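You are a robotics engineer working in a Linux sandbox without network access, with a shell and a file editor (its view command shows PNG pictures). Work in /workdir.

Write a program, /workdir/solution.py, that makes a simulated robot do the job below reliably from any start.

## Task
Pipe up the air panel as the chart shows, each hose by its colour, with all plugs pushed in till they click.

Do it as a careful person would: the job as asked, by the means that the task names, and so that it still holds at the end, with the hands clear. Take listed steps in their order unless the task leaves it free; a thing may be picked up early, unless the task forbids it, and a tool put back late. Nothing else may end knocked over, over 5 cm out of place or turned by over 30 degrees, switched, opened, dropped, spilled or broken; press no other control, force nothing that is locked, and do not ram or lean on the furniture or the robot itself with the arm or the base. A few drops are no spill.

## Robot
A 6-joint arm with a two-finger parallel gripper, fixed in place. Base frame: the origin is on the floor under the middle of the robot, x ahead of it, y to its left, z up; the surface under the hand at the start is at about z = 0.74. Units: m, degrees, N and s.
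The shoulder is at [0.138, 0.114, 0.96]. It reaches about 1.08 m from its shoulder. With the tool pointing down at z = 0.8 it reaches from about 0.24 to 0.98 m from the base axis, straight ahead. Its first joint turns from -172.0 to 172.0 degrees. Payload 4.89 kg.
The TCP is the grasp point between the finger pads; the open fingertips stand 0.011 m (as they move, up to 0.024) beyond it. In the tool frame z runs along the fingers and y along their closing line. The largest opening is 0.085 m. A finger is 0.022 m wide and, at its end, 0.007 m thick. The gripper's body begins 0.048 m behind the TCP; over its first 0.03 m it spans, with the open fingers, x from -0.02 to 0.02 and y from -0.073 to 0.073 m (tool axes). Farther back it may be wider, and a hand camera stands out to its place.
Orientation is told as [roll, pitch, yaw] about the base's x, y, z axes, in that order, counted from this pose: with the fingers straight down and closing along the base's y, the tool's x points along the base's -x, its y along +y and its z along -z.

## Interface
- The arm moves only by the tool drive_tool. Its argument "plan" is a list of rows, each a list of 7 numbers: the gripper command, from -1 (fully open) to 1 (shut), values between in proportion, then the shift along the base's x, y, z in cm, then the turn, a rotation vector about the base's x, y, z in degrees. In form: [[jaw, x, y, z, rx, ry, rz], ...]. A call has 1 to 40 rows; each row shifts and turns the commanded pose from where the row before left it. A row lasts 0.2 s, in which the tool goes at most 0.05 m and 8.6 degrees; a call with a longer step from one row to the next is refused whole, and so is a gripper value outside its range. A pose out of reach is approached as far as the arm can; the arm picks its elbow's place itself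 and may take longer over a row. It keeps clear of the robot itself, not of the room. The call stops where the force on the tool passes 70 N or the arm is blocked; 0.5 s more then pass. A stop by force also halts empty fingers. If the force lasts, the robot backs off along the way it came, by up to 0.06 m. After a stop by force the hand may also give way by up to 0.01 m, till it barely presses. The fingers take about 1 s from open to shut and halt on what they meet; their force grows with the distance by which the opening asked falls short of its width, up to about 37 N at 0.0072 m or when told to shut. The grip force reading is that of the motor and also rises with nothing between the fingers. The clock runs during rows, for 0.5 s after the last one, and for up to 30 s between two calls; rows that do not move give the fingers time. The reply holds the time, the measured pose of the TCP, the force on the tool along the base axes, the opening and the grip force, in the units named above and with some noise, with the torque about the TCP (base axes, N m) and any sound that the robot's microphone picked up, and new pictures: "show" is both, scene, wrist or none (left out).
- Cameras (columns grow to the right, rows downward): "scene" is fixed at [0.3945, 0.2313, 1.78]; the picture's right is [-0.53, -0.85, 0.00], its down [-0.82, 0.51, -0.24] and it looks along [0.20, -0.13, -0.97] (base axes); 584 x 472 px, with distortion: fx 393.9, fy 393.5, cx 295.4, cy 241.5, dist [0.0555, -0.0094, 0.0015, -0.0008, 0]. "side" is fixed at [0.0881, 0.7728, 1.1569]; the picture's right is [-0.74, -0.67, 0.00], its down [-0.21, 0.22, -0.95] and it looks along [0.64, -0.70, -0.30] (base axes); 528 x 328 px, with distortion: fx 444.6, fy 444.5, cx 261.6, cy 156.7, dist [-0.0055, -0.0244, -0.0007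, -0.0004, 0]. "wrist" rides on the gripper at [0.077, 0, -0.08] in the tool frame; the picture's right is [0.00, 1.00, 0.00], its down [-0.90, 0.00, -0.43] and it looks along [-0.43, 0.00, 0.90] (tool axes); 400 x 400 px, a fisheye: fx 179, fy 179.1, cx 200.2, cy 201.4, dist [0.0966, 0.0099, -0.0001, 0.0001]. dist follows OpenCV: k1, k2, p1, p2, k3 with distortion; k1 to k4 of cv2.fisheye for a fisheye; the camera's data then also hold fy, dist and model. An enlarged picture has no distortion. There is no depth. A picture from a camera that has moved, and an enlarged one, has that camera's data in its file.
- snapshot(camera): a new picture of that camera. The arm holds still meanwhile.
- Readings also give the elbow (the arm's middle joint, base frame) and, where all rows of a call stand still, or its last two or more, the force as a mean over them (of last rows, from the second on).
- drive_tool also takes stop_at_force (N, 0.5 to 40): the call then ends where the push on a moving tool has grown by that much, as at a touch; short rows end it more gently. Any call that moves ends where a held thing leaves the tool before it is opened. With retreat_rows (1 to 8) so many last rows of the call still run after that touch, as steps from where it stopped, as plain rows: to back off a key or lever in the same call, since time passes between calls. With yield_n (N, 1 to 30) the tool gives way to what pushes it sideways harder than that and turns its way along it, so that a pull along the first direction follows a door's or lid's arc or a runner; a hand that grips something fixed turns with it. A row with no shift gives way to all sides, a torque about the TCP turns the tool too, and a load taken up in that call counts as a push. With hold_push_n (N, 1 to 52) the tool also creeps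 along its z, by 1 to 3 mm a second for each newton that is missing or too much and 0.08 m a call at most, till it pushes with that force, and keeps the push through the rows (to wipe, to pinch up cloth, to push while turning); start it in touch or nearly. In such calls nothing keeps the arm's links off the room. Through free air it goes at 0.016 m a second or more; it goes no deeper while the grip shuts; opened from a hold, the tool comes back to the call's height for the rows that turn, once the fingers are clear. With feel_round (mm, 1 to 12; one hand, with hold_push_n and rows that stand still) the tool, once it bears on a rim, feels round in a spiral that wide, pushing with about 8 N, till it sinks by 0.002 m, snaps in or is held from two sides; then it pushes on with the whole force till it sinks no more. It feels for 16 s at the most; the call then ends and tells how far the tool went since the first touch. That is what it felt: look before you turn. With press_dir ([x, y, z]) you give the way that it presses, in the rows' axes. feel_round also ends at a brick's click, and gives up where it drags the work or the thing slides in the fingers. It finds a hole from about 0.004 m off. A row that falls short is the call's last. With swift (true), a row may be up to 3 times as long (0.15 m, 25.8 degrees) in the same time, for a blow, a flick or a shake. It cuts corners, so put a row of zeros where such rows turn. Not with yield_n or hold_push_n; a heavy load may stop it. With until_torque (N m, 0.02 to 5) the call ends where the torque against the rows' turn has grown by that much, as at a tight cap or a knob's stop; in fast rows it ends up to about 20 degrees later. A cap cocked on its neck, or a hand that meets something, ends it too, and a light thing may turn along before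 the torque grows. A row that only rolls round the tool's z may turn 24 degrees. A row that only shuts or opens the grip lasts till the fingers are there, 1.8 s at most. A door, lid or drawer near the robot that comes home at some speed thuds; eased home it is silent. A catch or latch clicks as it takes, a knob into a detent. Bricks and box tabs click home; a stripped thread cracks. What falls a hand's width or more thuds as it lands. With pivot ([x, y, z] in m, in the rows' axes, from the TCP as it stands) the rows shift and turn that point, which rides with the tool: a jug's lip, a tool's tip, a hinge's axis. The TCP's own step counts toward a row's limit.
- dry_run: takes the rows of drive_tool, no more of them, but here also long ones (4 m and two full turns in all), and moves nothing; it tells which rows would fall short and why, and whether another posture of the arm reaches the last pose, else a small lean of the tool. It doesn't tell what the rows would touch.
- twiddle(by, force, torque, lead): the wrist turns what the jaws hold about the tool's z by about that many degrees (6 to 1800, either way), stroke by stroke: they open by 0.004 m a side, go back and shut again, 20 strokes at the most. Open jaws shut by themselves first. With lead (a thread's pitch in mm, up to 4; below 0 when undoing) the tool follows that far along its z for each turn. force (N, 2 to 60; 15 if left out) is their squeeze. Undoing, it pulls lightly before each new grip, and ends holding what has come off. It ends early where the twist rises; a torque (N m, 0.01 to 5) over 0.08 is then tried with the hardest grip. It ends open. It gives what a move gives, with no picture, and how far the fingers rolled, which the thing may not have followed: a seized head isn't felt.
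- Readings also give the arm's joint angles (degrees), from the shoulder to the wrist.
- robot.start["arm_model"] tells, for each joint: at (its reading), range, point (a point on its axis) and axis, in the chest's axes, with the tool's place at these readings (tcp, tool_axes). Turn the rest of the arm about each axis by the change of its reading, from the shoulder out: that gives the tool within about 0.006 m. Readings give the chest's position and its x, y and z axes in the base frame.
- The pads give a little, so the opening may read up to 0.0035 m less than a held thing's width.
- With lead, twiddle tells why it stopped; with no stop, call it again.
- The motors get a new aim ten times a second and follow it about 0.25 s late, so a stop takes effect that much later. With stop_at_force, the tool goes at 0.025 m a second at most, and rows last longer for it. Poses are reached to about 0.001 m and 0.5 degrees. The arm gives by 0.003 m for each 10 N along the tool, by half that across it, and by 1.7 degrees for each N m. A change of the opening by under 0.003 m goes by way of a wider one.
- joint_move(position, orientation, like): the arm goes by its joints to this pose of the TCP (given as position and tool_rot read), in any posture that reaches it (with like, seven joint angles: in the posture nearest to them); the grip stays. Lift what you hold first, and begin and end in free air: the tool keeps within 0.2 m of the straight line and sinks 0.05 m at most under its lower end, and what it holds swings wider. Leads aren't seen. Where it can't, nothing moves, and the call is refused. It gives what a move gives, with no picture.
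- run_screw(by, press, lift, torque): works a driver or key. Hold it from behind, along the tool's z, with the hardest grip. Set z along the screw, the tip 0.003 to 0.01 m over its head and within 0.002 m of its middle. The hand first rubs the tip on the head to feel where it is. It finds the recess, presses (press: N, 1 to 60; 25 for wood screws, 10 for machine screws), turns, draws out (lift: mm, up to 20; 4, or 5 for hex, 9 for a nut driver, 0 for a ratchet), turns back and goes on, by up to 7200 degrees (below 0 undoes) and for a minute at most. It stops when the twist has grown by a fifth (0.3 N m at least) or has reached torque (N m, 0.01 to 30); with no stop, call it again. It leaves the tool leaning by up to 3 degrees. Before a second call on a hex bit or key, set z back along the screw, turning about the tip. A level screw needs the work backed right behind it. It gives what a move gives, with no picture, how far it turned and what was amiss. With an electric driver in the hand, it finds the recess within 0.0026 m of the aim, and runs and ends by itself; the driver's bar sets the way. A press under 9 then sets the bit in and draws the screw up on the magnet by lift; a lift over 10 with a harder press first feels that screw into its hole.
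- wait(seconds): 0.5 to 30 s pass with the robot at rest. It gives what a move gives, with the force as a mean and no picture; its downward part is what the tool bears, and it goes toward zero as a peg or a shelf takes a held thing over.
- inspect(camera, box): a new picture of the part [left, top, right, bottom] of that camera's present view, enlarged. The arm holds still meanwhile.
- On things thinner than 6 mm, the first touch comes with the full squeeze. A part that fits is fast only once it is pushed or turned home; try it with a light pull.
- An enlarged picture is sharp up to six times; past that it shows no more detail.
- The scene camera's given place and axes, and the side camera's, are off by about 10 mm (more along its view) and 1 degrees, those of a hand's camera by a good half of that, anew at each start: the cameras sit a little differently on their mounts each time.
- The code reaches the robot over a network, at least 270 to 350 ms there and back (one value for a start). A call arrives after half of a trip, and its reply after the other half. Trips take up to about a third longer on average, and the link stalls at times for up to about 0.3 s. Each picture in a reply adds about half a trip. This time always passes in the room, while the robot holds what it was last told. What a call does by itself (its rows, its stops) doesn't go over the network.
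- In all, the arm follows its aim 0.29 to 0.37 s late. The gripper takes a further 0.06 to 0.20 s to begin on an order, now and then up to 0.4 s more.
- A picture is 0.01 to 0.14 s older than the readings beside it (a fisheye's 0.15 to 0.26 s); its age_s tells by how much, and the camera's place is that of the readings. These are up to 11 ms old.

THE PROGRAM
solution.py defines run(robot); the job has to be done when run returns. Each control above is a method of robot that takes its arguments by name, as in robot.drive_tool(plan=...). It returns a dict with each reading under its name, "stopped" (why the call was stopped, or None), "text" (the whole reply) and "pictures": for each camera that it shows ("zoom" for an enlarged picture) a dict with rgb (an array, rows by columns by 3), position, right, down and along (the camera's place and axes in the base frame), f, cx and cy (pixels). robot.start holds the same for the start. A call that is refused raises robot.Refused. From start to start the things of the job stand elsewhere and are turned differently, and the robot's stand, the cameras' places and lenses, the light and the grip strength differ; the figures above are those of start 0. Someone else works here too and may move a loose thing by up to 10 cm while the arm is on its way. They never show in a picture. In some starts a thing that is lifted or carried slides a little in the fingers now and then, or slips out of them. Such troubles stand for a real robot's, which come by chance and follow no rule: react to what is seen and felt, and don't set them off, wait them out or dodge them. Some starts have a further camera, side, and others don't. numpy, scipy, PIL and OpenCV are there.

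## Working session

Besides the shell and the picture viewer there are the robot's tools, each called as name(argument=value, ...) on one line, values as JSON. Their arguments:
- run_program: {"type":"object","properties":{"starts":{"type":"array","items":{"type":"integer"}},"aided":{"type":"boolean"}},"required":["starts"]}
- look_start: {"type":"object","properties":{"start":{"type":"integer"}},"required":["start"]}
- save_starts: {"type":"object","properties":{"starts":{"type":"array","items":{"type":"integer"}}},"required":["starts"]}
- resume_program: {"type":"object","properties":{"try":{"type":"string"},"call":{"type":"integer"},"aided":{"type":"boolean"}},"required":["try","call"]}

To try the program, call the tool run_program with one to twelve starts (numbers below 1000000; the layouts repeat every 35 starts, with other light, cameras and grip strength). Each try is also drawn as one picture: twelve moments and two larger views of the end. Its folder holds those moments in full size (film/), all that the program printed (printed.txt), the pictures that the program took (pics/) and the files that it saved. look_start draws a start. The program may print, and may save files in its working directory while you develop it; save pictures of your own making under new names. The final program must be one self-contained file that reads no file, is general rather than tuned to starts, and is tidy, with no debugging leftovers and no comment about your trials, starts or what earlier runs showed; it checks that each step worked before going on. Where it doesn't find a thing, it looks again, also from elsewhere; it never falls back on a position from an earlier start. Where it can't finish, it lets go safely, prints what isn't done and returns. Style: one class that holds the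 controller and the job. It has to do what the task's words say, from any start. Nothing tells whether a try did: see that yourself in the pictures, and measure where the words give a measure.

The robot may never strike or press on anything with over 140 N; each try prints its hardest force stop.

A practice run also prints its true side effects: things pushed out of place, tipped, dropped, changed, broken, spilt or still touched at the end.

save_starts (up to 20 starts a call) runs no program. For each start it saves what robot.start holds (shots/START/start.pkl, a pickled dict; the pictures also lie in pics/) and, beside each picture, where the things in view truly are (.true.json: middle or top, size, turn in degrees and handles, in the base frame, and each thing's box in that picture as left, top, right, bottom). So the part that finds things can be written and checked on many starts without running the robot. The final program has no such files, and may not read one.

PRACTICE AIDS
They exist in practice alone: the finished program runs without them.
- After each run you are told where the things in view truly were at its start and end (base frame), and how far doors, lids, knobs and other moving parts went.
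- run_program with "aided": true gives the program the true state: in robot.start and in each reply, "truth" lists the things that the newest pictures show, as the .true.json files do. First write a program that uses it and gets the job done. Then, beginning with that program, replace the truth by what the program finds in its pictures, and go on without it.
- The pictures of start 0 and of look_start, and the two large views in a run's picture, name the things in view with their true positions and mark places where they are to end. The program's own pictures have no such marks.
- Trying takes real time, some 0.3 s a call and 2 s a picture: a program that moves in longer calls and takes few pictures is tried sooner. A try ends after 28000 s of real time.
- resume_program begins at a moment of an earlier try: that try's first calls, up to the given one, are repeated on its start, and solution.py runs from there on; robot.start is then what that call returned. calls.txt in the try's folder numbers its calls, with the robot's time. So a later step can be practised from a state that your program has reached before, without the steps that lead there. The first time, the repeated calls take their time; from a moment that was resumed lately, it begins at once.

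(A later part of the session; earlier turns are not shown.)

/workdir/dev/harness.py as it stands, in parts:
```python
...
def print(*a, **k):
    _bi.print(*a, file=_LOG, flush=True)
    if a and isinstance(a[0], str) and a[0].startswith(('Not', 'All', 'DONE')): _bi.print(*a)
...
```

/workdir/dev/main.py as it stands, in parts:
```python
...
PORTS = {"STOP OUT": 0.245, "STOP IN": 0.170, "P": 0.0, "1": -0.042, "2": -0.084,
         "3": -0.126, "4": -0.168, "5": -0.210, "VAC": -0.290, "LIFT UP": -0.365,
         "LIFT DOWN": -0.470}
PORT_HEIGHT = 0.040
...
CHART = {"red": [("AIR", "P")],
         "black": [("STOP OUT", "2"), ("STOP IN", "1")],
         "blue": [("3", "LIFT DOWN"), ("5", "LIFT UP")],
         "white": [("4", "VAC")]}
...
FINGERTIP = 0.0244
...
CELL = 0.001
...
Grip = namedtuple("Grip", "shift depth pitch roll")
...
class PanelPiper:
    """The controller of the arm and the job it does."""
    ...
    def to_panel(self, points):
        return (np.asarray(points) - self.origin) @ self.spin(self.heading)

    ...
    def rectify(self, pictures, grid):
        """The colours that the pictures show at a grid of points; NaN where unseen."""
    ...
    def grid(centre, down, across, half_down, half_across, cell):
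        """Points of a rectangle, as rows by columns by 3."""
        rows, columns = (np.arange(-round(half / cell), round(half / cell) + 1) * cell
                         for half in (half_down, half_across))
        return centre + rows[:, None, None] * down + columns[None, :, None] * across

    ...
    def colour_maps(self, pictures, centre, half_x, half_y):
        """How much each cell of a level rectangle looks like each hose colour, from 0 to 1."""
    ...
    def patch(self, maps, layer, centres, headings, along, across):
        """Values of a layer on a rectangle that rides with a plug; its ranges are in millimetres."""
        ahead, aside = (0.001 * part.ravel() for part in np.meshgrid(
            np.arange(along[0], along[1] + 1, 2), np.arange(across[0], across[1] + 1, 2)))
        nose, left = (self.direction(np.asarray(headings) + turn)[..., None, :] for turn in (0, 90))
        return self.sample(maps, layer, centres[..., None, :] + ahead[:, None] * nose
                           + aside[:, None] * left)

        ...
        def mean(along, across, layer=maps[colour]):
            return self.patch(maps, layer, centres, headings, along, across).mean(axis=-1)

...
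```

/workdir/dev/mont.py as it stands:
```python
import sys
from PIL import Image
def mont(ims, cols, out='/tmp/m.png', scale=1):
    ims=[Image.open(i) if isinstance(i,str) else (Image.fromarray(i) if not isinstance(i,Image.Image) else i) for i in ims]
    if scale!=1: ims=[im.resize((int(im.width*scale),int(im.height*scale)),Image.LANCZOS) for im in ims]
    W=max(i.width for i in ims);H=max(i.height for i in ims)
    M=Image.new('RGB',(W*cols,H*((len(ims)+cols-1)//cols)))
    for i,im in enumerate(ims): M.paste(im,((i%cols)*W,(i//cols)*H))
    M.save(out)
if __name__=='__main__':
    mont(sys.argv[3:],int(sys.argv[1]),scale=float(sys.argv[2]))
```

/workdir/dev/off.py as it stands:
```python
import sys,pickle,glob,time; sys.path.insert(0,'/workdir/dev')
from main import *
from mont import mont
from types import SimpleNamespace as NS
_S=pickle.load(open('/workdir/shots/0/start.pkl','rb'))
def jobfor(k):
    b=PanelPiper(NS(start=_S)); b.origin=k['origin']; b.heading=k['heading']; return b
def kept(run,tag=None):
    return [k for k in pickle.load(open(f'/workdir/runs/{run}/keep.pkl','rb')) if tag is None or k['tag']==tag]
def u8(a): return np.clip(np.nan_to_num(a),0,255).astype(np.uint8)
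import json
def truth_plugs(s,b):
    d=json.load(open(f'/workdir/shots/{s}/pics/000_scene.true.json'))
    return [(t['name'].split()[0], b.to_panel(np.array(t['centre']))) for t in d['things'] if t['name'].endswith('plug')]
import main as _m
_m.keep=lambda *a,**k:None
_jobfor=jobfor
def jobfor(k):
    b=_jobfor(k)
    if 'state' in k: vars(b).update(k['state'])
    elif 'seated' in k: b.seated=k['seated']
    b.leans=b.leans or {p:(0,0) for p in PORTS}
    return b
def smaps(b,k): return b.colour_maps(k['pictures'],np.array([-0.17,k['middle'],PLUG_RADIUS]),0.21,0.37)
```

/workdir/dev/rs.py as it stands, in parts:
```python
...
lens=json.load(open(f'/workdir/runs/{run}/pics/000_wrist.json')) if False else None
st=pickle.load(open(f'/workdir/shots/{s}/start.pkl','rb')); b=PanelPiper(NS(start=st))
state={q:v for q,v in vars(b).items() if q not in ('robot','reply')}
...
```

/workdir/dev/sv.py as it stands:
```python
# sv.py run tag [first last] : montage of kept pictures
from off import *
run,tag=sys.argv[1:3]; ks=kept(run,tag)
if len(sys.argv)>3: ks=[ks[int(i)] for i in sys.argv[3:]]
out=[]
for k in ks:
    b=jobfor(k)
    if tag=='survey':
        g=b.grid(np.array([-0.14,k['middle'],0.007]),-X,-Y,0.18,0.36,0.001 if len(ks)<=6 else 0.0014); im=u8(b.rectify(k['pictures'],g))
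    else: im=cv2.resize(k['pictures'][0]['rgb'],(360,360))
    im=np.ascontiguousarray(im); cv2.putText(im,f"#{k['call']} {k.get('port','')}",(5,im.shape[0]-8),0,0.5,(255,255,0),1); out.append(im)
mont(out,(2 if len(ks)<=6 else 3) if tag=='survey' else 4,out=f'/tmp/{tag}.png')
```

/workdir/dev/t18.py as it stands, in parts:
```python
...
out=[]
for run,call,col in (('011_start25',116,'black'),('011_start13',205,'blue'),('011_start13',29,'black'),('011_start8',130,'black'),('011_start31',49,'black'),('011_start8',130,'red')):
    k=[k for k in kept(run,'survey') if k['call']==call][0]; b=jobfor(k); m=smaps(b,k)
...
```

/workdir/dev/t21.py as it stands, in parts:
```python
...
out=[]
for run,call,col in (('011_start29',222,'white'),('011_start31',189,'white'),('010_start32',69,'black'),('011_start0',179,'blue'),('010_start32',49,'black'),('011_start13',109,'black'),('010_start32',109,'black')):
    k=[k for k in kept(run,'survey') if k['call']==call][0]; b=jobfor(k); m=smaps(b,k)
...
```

View /tmp/a.png

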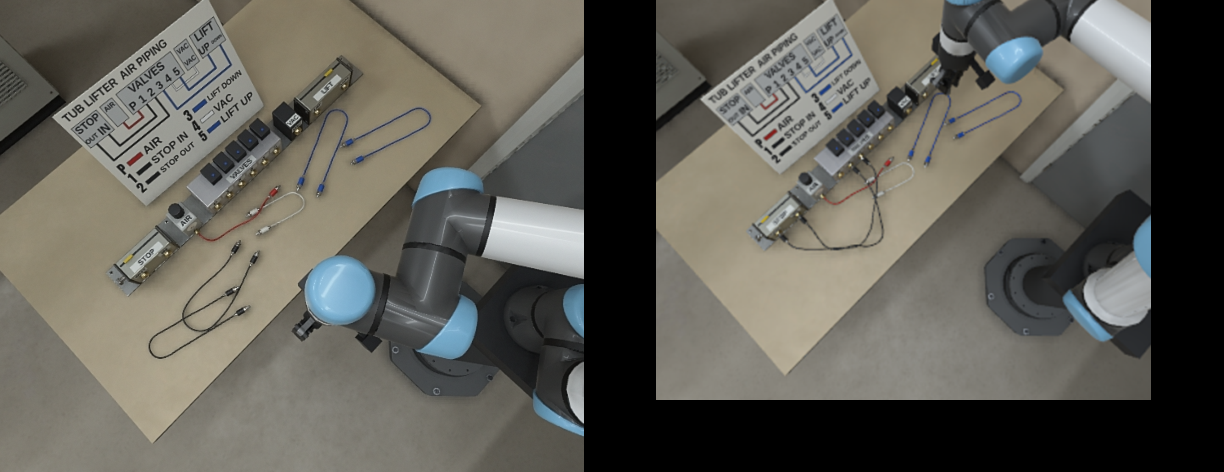

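```bash
cd /workdir/dev; cat > t22.py <<'E'
from off import *
out=[]
for s in range(35):
    st=pickle.load(open(f'/workdir/shots/{s}/start.pkl','rb')); b=PanelPiper(NS(start=st)); b.origin=0.74*Z
    im=np.ascontiguousarray(u8(b.rectify([st['pictures']['scene']],b.grid(np.array([0.55,0.1,0]),-X,-Y,0.6,0.9,0.0075))))
    for y in (-0.3,): cv2.line(im,(int((1.0-y)/0.0075),0),(int((1.0-y)/0.0075),12),(255,0,0),1)
    cv2.putText(im,str(s),(2,12),0,0.45,(255,255,0),1); out.append(im)
mont(out,6,out='/tmp/a.png')
k=[k for k in kept('014_start25','hover') if k['call']==84][0]; b=jobfor(k); m=b.colour_maps(k['pictures'],k['place'],0.08,0.08)
im=u8(b.rectify(k['pictures'],b.grid(k['place'],X,Y,0.08,0.08,CELL)))
o=np.hstack([im[::-1,::-1]]+[np.dstack([u8(255*m[c][::-1,::-1])]*3) for c in ('black','white','red')]); cv2.imwrite('/tmp/b.png',cv2.resize(o,None,fx=1.6,fy=1.6)[...,::-1])
E
python3 t22.py
```

```text
(no output)
```

View /tmp/a.png

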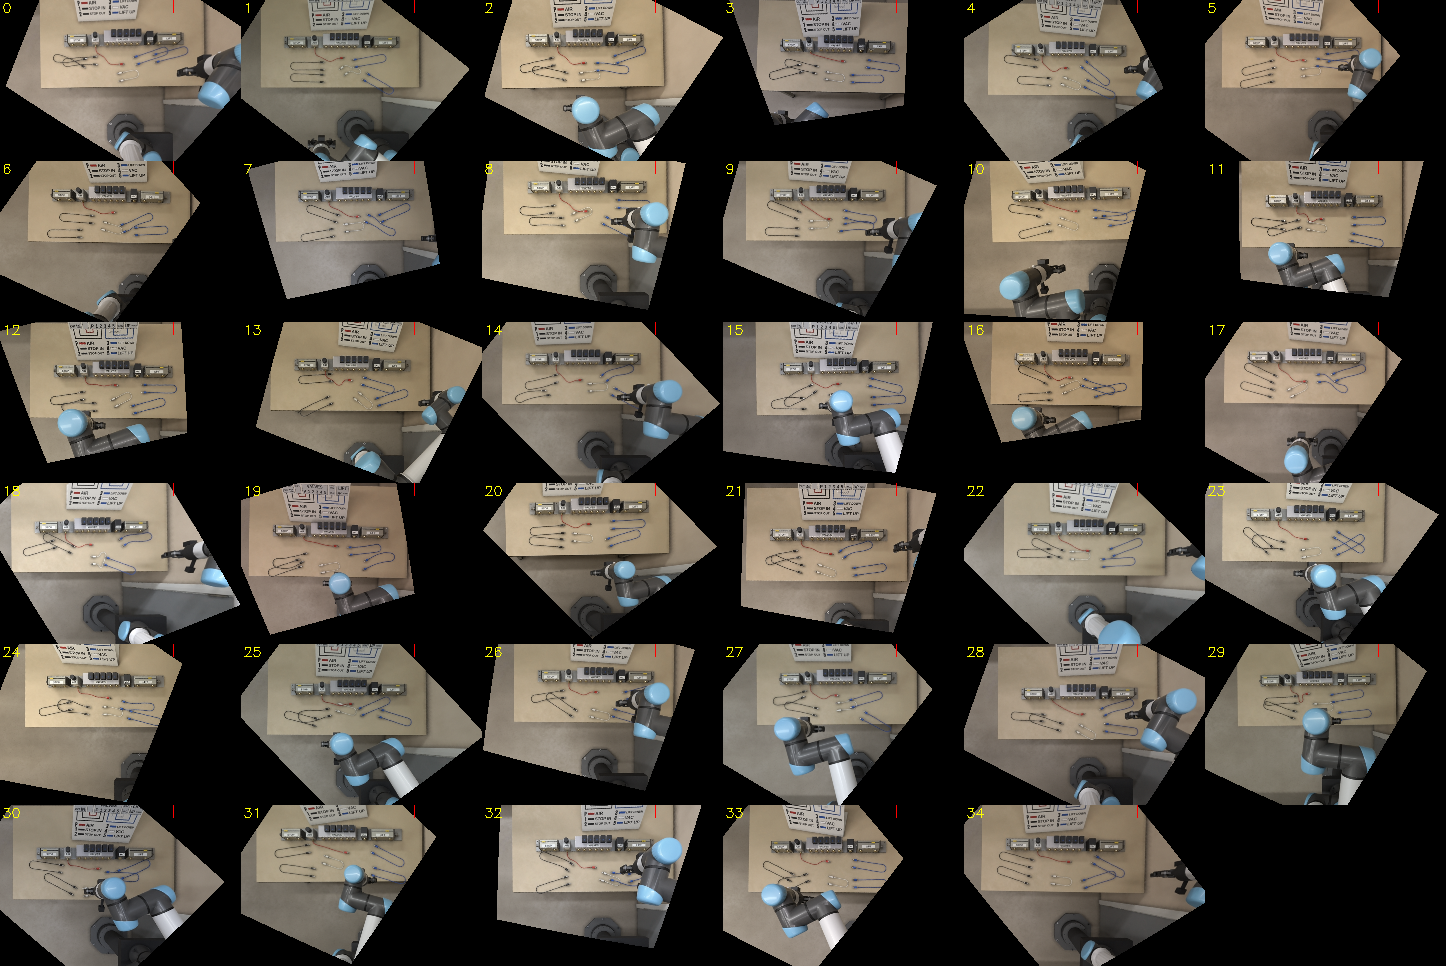

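View /tmp/b.png

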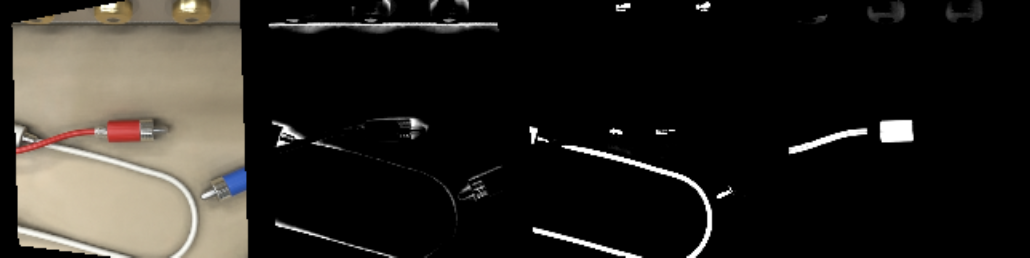

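```bash
cd /workdir/dev; python3 -c "
from off import *
print([k['call'] for k in kept('014_start25','survey')])"; python3 sv.py 014_start25 survey 14 15 16 17 18 19 20 21 22; cat > ih.py <<'E'
# in-hand truth: offset of plug centre from expected, in tool axes (mm), and tilt
from off import *
for run in sys.argv[1:]:
    print(run); line=''
    for k in kept(run):
        if k['tag'] not in ('grasp','lifted','hand') or not k['truth']: continue
        b=jobfor(k); g=Grip(*k['grip']); T=k['tool']
        ref=k['tcp']+T[:,2]*(FINGERTIP-g.depth)
        tr=k['truth']['things'] if isinstance(k['truth'],dict) else k['truth']
        ps=[t for t in tr if t['name'].endswith('plug')]
        if not ps: continue
        t=min(ps,key=lambda t:np.linalg.norm(b.to_panel(np.array(t['centre']))-ref))
        d=(b.to_panel(np.array(t['centre']))-ref)@T*1000*[-1,1,-1]; d[0]-=5-1000*g.shift
        if k['tag']=='grasp': print(line); line=f"{k['port']:9s} p{g.pitch} r{g.roll:3.0f}"
        line+=f" |{k['tag'][0]} {d[0]:.0f},{d[1]:.0f},{d[2]:.0f} t{t['tilt']}"
    print(line)
E
python3 ih.py 014_start25 014_start29 014_start13
```

```text
[41, 61, 81, 88, 108, 122, 143, 147, 151, 155, 159, 163, 167, 171, 175, 186, 200, 220, 227, 241, 255, 269, 283, 290, 310, 331, 343, 363]
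014_start25

STOP OUT  p0 r  0 |g -2,-0,-0 t90 |l -1,-1,-0 t90 |h -2,0,-0 t90
STOP IN   p0 r  0 |g -1,-1,1 t90 |l -0,-0,1 t90 |h -1,1,1 t90
1         p0 r  0 |g -0,-1,1 t90 |l -0,-0,0 t90 |h -0,1,1 t90
2         p0 r  0 |g -1,-0,-2 t90 |l -1,-0,-2 t90 |h -1,-0,-2 t90
LIFT DOWN p0 r  0 |g 3,0,-2 t90 |l 2,1,-1 t90 |h 1,0,-2 t90
5         p0 r  0 |g 1,1,-0 t90 |l 0,1,-0 t90 |h -0,1,0 t90
LIFT UP   p0 r  0 |g -2,-1,1 t89 |l -2,-1,2 t89 |h -2,1,2 t88
3         p0 r  0 |g -1,1,-1 t90 |l 0,1,-1 t90 |h -1,-0,-1 t90
014_start29

STOP OUT  p0 r  0 |g 0,1,1 t90 |l -1,1,1 t91 |h 1,0,1 t91
STOP IN   p0 r  0 |g -0,1,1 t90 |l -1,1,1 t90 |h 1,0,2 t90
P         p0 r  5 |g 44,-82,9 t90 |l 45,-83,-52 t90 |h -85,65,-33 t90
1         p0 r  0 |g 4,1,1 t90 |l 3,1,1 t90 |h 4,1,1 t90
2         p0 r  0 |g 3,1,1 t91 |l 2,1,1 t91 |h 3,1,1 t91
LIFT DOWN p0 r  0 |g 2,-1,1 t91 |l 2,-1,1 t91 |h 3,0,2 t91
LIFT UP   p0 r  0 |g 2,-1,1 t90 |l 2,-1,1 t90 |h 1,-0,0 t90
VAC       p0 r  0 |g -0,-1,1 t90 |l -0,-1,1 t90 |h 1,-0,1 t90
5         p0 r  0 |g 2,-1,1 t90 |l 2,-1,1 t90 |h 3,0,1 t90
4         p0 r  0 |g 0,-1,1 t90 |l -1,-1,1 t90 |h 1,1,0 t90
3         p0 r  0 |g 0,-1,0 t90 |l -1,-1,1 t90 |h 1,-0,-0 t90
014_start13

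STOP OUT  p0 r  0 |g 0,0,1 t90 |l 0,-0,1 t90 |h 1,1,1 t90
P         p0 r  0 |g 94,-30,1 t90 |l 95,-31,-61 t90 |h 17,47,-30 t90
STOP IN   p0 r  0 |g -3,-0,-2 t90 |l -3,0,-2 t90 |h -2,0,-2 t90
1         p0 r  0 |g -0,-1,-1 t90 |l -1,0,-0 t90 |h -0,1,-0 t90
2         p0 r  0 |g 2,-0,0 t90 |l 2,-0,-0 t90 |h 3,0,-0 t90
LIFT DOWN p0 r-10 |g -2,1,0 t90 |l -3,1,0 t90 |h -3,1,-0 t90
5         p0 r  0 |g -2,1,1 t91 |l -2,0,1 t91 |h -2,1,1 t91
LIFT UP   p0 r  0 |g -1,1,1 t91 |l -1,1,1 t90 |h -1,1,1 t90
VAC       p0 r  0 |g -2,1,1 t90 |l -2,1,1 t90 |h -2,1,1 t90
4         p0 r  0 |g -0,0,-0 t90 |l 1,-0,-0 t90 |h -1,1,-0 t90
3         p0 r  0 |g 1,-0,-0 t90 |l 2,0,-1 t90 |h 1,1,-0 t90
```

View /tmp/survey.png

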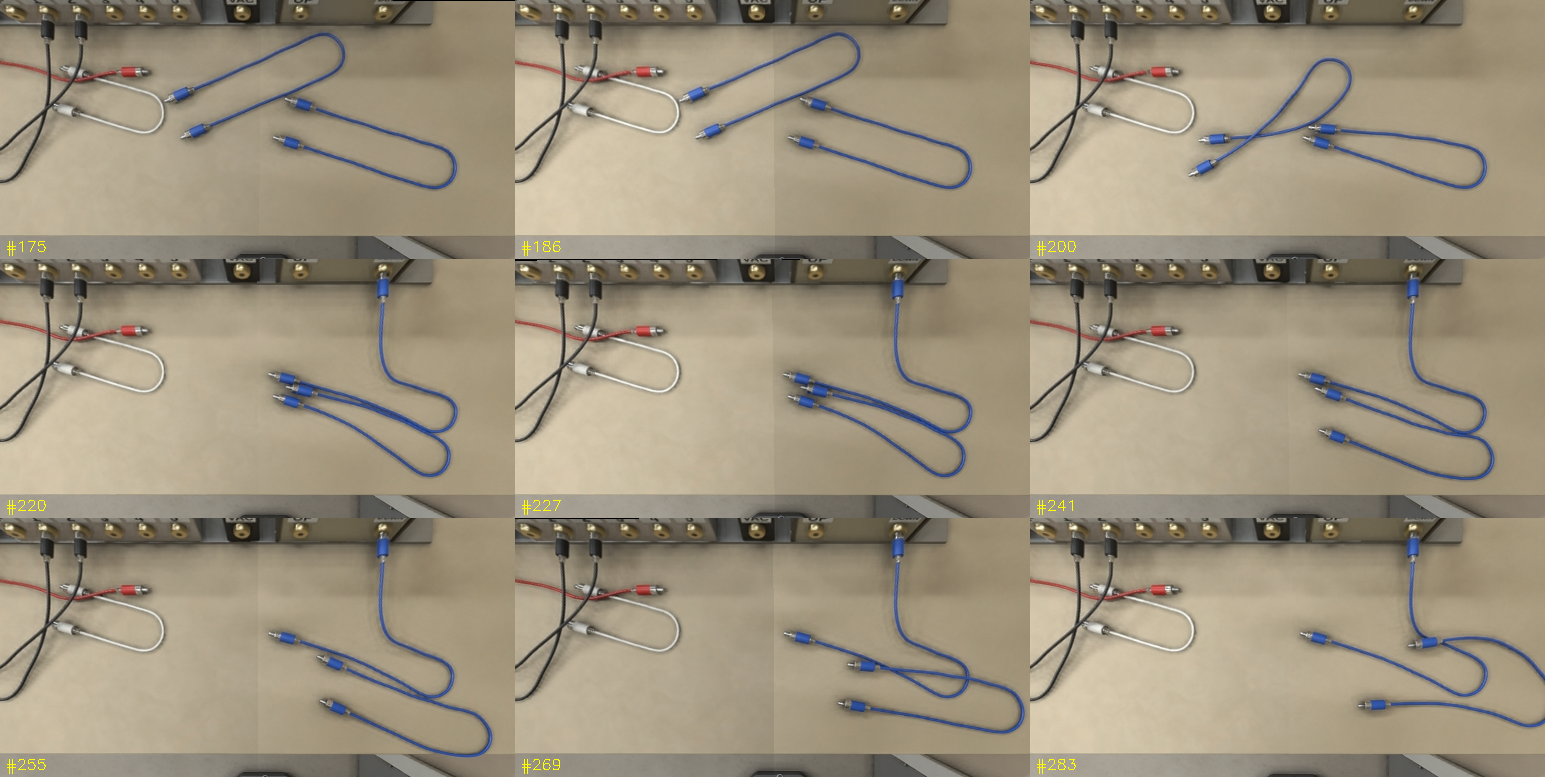

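```bash
cd /workdir/dev; python3 - <<'E'
from off import *
import re
out=[]
for run in ('011_start25','011_start29'):
    ks=kept(run,'hand'); 
    for i,k in enumerate(ks):
        miss=i+1<len(ks) and ks[i+1].get('port')==k.get('port')
        if miss or (i and ks[i-1].get('port')==k.get('port')) or i<1:
            im=np.ascontiguousarray(cv2.resize(k['pictures'][0]['rgb'],None,fx=330/k['pictures'][0]['rgb'].shape[0],fy=330/k['pictures'][0]['rgb'].shape[0])); cv2.putText(im,f"{run[9:]} {k.get('port')} {k.get('up')} {'MISS' if miss else ''}",(3,14),0,0.45,(255,255,0),1); out.append(im)
print(len(out),out[0].shape); out=[cv2.resize(o,(out[0].shape[1],330)) for o in out]
mont(out[:14],7,out='/tmp/a.png')
E
```

```text
11 (330, 330, 3)
```

View /tmp/a.png

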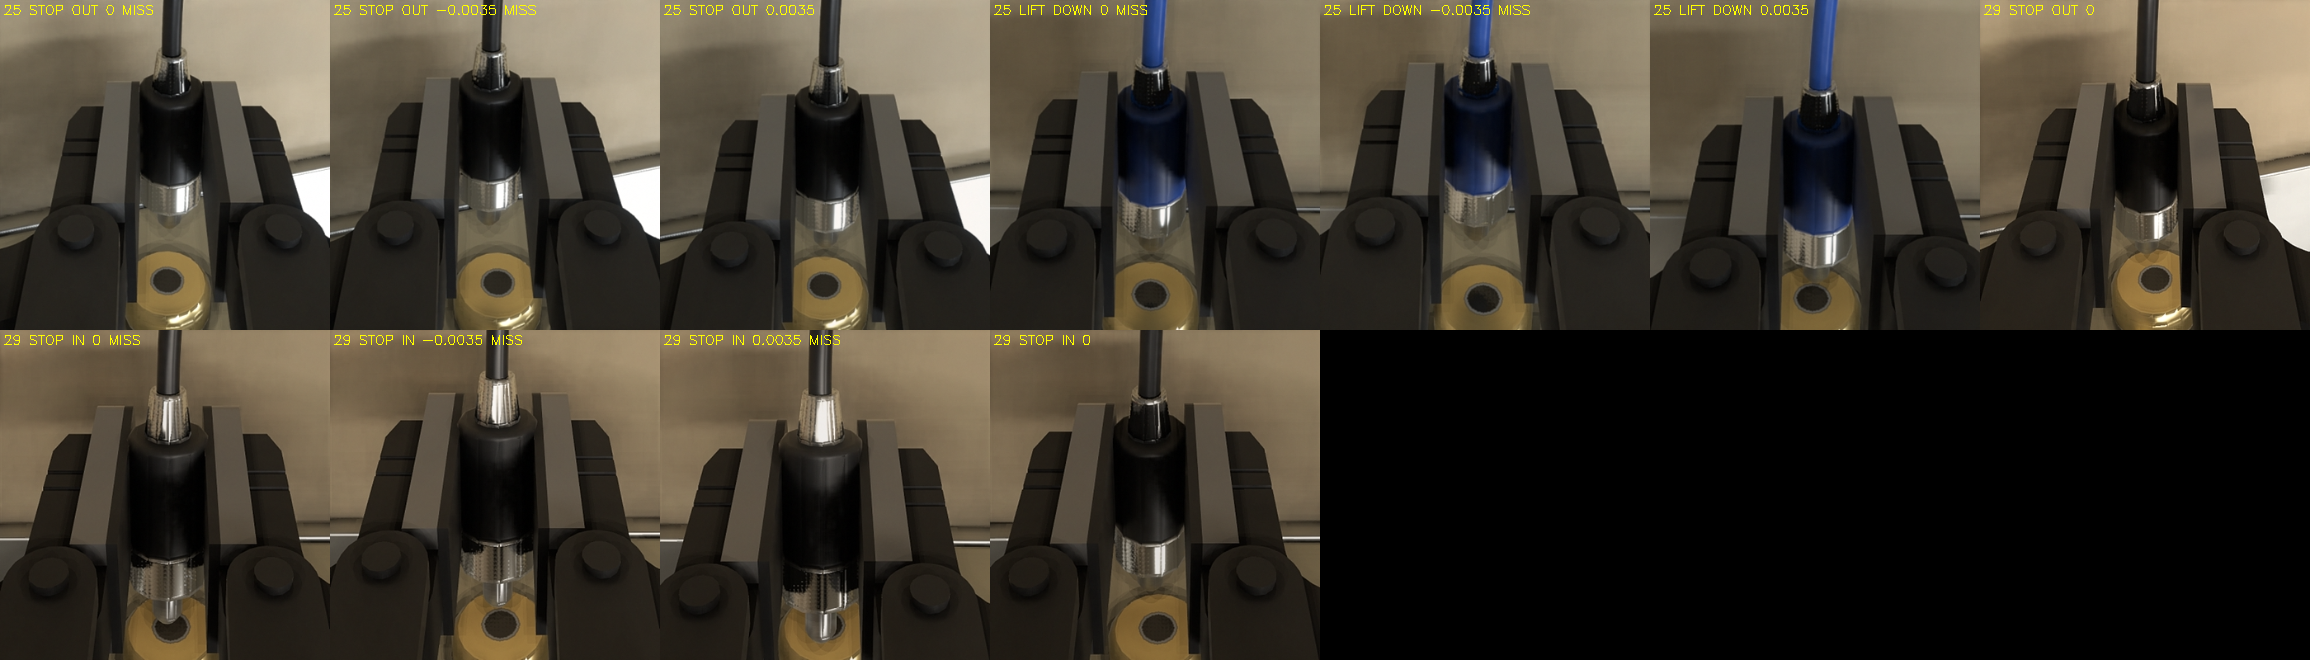

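```bash
cd /workdir/dev; python3 - <<'E'
from off import *
out=[]
for s in (0,22,18,34,28,25):
    st=pickle.load(open(f'/workdir/shots/{s}/start.pkl','rb'))
    for c in ('side','wrist') if s in (0,22) else ('side',):
        if c in st['pictures']:
            im=st['pictures'][c]['rgb']; im=np.ascontiguousarray(cv2.resize(im,(480,340))); cv2.putText(im,f"{s} {c}",(3,14),0,0.5,(255,255,0),1); out.append(im)
mont(out[:6],3,out='/tmp/a.png')
st=pickle.load(open(f'/workdir/shots/25/start.pkl','rb')); print(st['arm_model'])
E
grep -c "leant\|hardest press" ../runs/01[0-4]*/log.txt
```

```text
{'at': [27.34, -0.4, 0.0, 105.38, 104.95, 89.97, 27.34], 'range': [[-170.0, 170.0], [-95.0, 112.0], [0.0, 0.0], [2.0, 164.0], [-66.0, 273.0], [-170.0, 170.0], [-175.0, 175.0]], 'point': [[0.06, 0.0, 0.0], [-0.0034, 0.1226, 0.0], [-0.0034, 0.1226, 0.0], [0.0541, 0.0048, 0.425], [0.3905, 0.1787, 0.3237], [0.3322, 0.2916, 0.3237], [0.421, 0.3375, 0.2237]], 'axis': [[0.0, 0.0, 1.0], [-0.4592, 0.8883, 0.0], [0.0, 0.0, 0.0], [-0.4592, 0.8883, 0.0], [0.4592, -0.8883, 0.0], [-0.8883, -0.4592, 0.0005], [-0.0006, 0.0002, -1.0]], 'slides': [False, False, False, False, False, False, False], 'tcp': [0.4209, 0.3375, 0.0816], 'tool_axes': [[-1.0, 0.0, 0.0006], [0.0, 1.0, 0.0002], [-0.0006, 0.0002, -1.0]]}
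../runs/010_start32/log.txt:0
../runs/011_start0/log.txt:0
../runs/011_start13/log.txt:0
../runs/011_start25/log.txt:0
../runs/011_start29/log.txt:0
../runs/011_start31/log.txt:0
../runs/011_start8/log.txt:0
../runs/012_start13/log.txt:0
../runs/013_start13/log.txt:0
../runs/014_start13/log.txt:0
../runs/014_start25/log.txt:63
../runs/014_start29/log.txt:0
```

View /tmp/a.png

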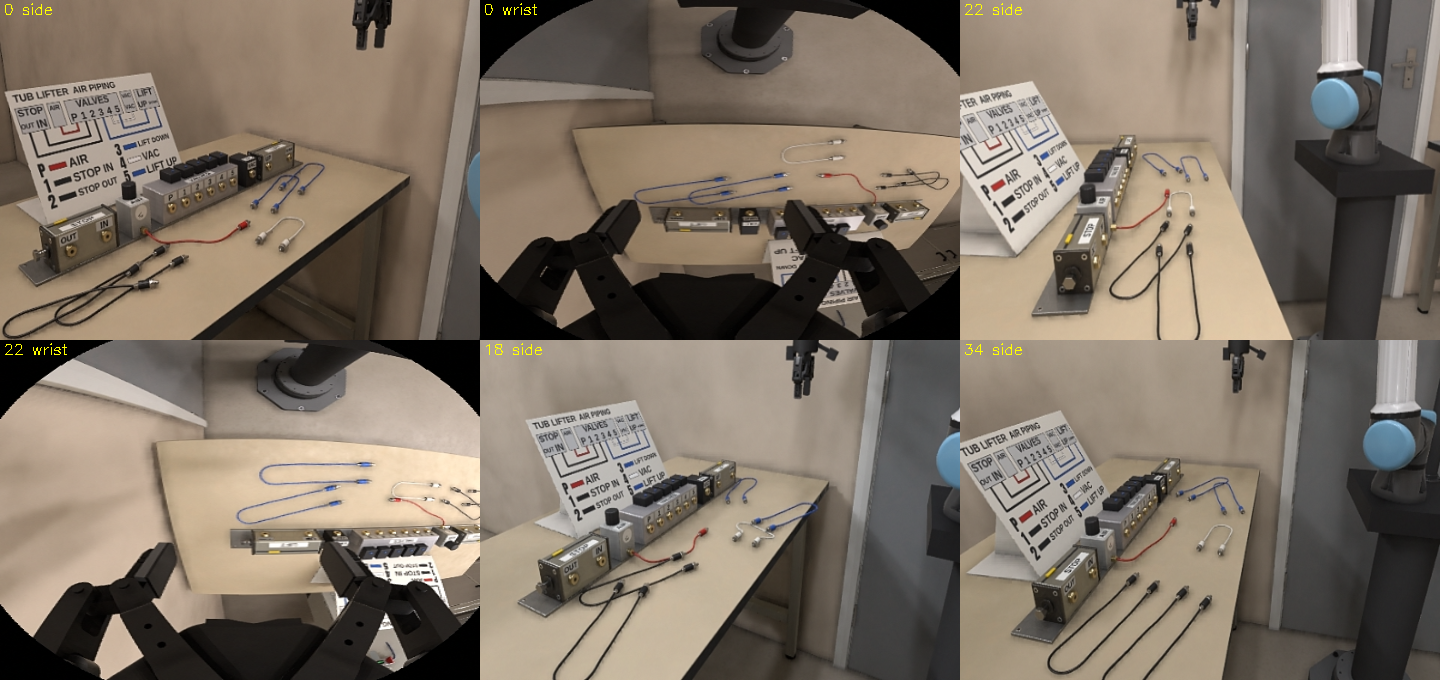

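```bash
cd /workdir/dev; cat > t23.py <<'E'
from off import *
import os,collections
COL={p:c for c,hs in CHART.items() for h in hs for p in h}
res=collections.defaultdict(list)
for run in sorted(os.listdir('/workdir/runs')):
    if not run.startswith(('010','011','014')): continue
    last=None
    for k in kept(run,'survey'):
        b=jobfor(k)
        if last==(len(b.seated),k['middle']): continue
        last=(len(b.seated),k['middle'])
        m=b.colour_maps(k['pictures'],np.array([-0.03,k['middle'],PORT_HEIGHT]),0.04,0.37)
        for p,y in PORTS.items():
            if (y>-0.1)!=(k['middle']>0): continue
            xs=np.arange(-0.05,-0.0149,0.001); c=np.c_[xs,np.full(len(xs),y)]
            prof=(b.patch(m,m[COL[p]],c,0,(0,0),(4,6)).mean(-1)+b.patch(m,m[COL[p]],c,0,(0,0),(-6,-4)).mean(-1))/2
            res[COL[p],p in b.seated].append((run[4:],k['call'],p,prof))
for (c,s),v in sorted(res.items()):
    P=np.array([x[3] for x in v]); print(c,s,len(v))
    for q in (0,5,50,95,100): print('   ',q,' '.join(f"{int(9.99*x)}" for x in np.percentile(P,q,axis=0)))
pickle.dump(dict(res),open('/tmp/res.pkl','wb'))
E
python3 t23.py
```

```text
black False 115
    0 0 0 0 0 0 0 0 0 0 0 0 0 0 0 0 0 0 0 0 0 0 0 0 0 0 0 0 0 0 0 0 0 0 0 0 0
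    5 0 0 0 0 0 0 0 0 0 0 0 0 0 0 0 0 0 0 0 0 0 0 0 0 0 0 0 0 0 0 0 0 0 0 0 0
    50 0 0 0 0 0 0 0 0 0 0 0 0 0 0 0 0 0 0 0 0 0 0 0 0 0 0 0 0 0 0 0 0 0 0 0 0
    95 0 0 0 0 0 0 1 5 8 4 0 0 0 0 0 0 0 0 0 0 0 0 0 0 0 0 0 0 0 0 0 0 0 0 1 2
    100 8 8 5 3 0 3 8 9 9 9 7 4 1 0 0 0 0 0 0 0 0 0 0 0 0 0 0 0 0 0 0 0 0 1 5 9
black True 89
    0 0 0 0 0 0 0 0 0 0 0 0 0 0 0 0 0 0 0 0 0 0 0 0 0 0 0 0 0 0 0 0 0 0 0 0 0
    5 0 0 0 0 0 0 0 0 0 0 0 0 0 0 0 0 0 0 0 0 0 1 3 5 6 7 8 7 7 7 7 7 7 7 7 7
    50 0 0 0 0 0 0 0 0 0 0 0 0 0 0 0 0 0 0 0 0 1 3 6 8 9 9 9 9 9 9 9 9 9 9 9 9
    95 4 5 3 2 2 1 1 1 0 0 0 0 0 0 0 0 0 0 0 1 4 6 9 9 9 9 9 9 9 9 9 9 9 9 9 9
    100 8 9 6 4 2 2 3 4 4 4 4 3 3 3 3 1 1 0 1 3 5 8 9 9 9 9 9 9 9 9 9 9 9 9 9 9
blue False 121
    0 0 0 0 0 0 0 0 0 0 0 0 0 0 0 0 0 0 0 0 0 0 0 0 0 0 0 0 0 0 0 0 0 0 0 0 0
    5 0 0 0 0 0 0 0 0 0 0 0 0 0 0 0 0 0 0 0 0 0 0 0 0 0 0 0 0 0 0 0 0 0 0 0 0
    50 0 0 0 0 0 0 0 0 0 0 0 0 0 0 0 0 0 0 0 0 0 0 0 0 0 0 0 0 0 0 0 0 0 0 0 0
    95 0 0 0 0 0 0 0 0 0 0 0 0 0 0 0 0 0 0 0 0 0 0 0 0 0 0 0 0 0 0 0 0 0 0 0 0
    100 9 9 9 9 9 7 4 4 4 6 8 5 6 6 5 4 4 2 3 4 4 4 2 0 0 0 0 0 0 0 0 0 0 0 0 0
blue True 143
    0 0 0 0 0 0 0 0 0 0 0 0 0 0 0 0 0 0 0 0 0 0 0 0 0 2 6 7 7 7 7 7 7 7 8 8 8
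    5 0 0 0 0 0 0 0 0 0 0 0 0 0 0 0 0 0 0 0 0 0 0 0 0 5 7 8 8 8 8 8 8 8 8 9 9
    50 0 0 0 0 0 0 0 0 0 0 0 0 0 0 0 0 0 0 0 0 0 0 2 5 8 9 9 9 9 9 9 9 9 9 9 9
    95 2 2 2 2 2 2 1 1 1 1 1 0 0 0 0 0 0 0 0 0 0 2 4 8 9 9 9 9 9 9 9 9 9 9 9 9
    100 3 3 4 4 4 4 4 3 3 3 2 2 2 2 1 0 0 0 0 0 0 2 5 8 9 9 9 9 9 9 9 9 9 9 9 9
red False 28
    0 0 0 0 0 0 0 0 0 0 0 0 0 0 0 0 0 0 0 0 0 0 0 0 0 0 0 0 0 0 0 0 0 0 0 0 0
    5 0 0 0 0 0 0 0 0 0 0 0 0 0 0 0 0 0 0 0 0 0 0 0 0 0 0 0 0 0 0 0 0 0 0 0 0
    50 0 0 0 0 0 0 0 0 0 0 0 0 0 0 0 0 0 0 0 0 0 0 0 0 0 0 0 0 0 0 0 0 0 0 0 0
    95 0 0 0 0 0 0 0 0 0 0 0 0 0 0 0 0 0 0 0 0 0 0 0 0 0 0 0 0 0 0 0 0 0 0 0 0
    100 0 0 0 0 0 0 0 0 0 0 1 2 2 3 3 4 4 3 2 2 1 0 0 0 0 0 0 0 0 0 0 0 0 0 0 0
red True 23
    0 0 0 0 0 0 0 0 0 0 0 0 0 0 0 0 0 0 0 0 0 0 0 1 4 6 8 8 8 8 8 9 9 9 9 9 9
    5 0 0 0 0 0 0 0 0 0 0 0 0 0 0 0 0 0 0 0 0 0 0 1 4 6 8 9 9 9 9 9 9 9 9 9 9
    50 0 0 0 0 0 0 0 0 0 0 0 0 0 0 0 0 0 0 0 0 0 2 4 7 9 9 9 9 9 9 9 9 9 9 9 9
    95 2 2 1 1 1 0 0 0 0 0 0 0 0 0 0 0 0 0 0 0 2 4 8 9 9 9 9 9 9 9 9 9 9 9 9 9
    100 2 2 2 1 1 0 0 0 0 0 0 0 0 0 0 0 0 0 0 0 2 4 8 9 9 9 9 9 9 9 9 9 9 9 9 9
white False 87
    0 0 0 0 0 0 0 0 0 0 0 0 0 0 0 0 0 0 0 0 0 0 0 0 0 0 0 0 0 0 0 0 0 0 0 0 0
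    5 0 0 0 0 0 0 0 0 0 0 0 0 0 0 0 0 0 0 0 0 0 0 0 0 0 0 0 0 0 0 0 0 0 0 0 0
    50 0 0 0 0 0 0 0 0 0 0 0 0 0 0 0 0 0 0 0 0 0 0 0 0 0 0 0 0 0 0 0 0 0 0 0 0
    95 0 0 0 0 0 0 0 0 0 0 0 0 0 0 0 0 0 0 0 0 0 0 0 0 0 0 0 0 0 0 0 0 0 0 0 0
    100 0 0 0 0 0 0 0 0 0 0 0 0 0 0 0 0 0 0 0 0 0 0 0 0 0 0 0 0 0 0 0 0 0 0 0 0
white True 45
    0 0 0 0 0 0 0 0 0 0 0 0 0 0 0 0 0 0 0 0 0 0 0 0 0 0 2 4 4 4 4 4 4 4 4 4 4
    5 0 0 0 0 0 0 0 0 0 0 0 0 0 0 0 0 0 0 0 0 0 0 0 0 0 2 5 5 5 5 5 5 5 5 5 4
    50 0 0 0 0 0 0 0 0 0 0 0 0 0 0 0 0 0 0 0 0 0 0 0 0 2 4 7 7 7 7 7 7 7 7 7 7
    95 0 0 0 0 0 0 0 0 0 0 0 0 0 0 0 0 0 0 0 0 0 0 0 1 3 7 7 7 7 7 7 7 7 7 7 7
    100 2 1 0 0 0 0 0 0 0 0 0 0 0 0 0 0 0 0 0 0 0 0 0 4 7 8 8 8 8 8 8 8 8 8 8 8
```

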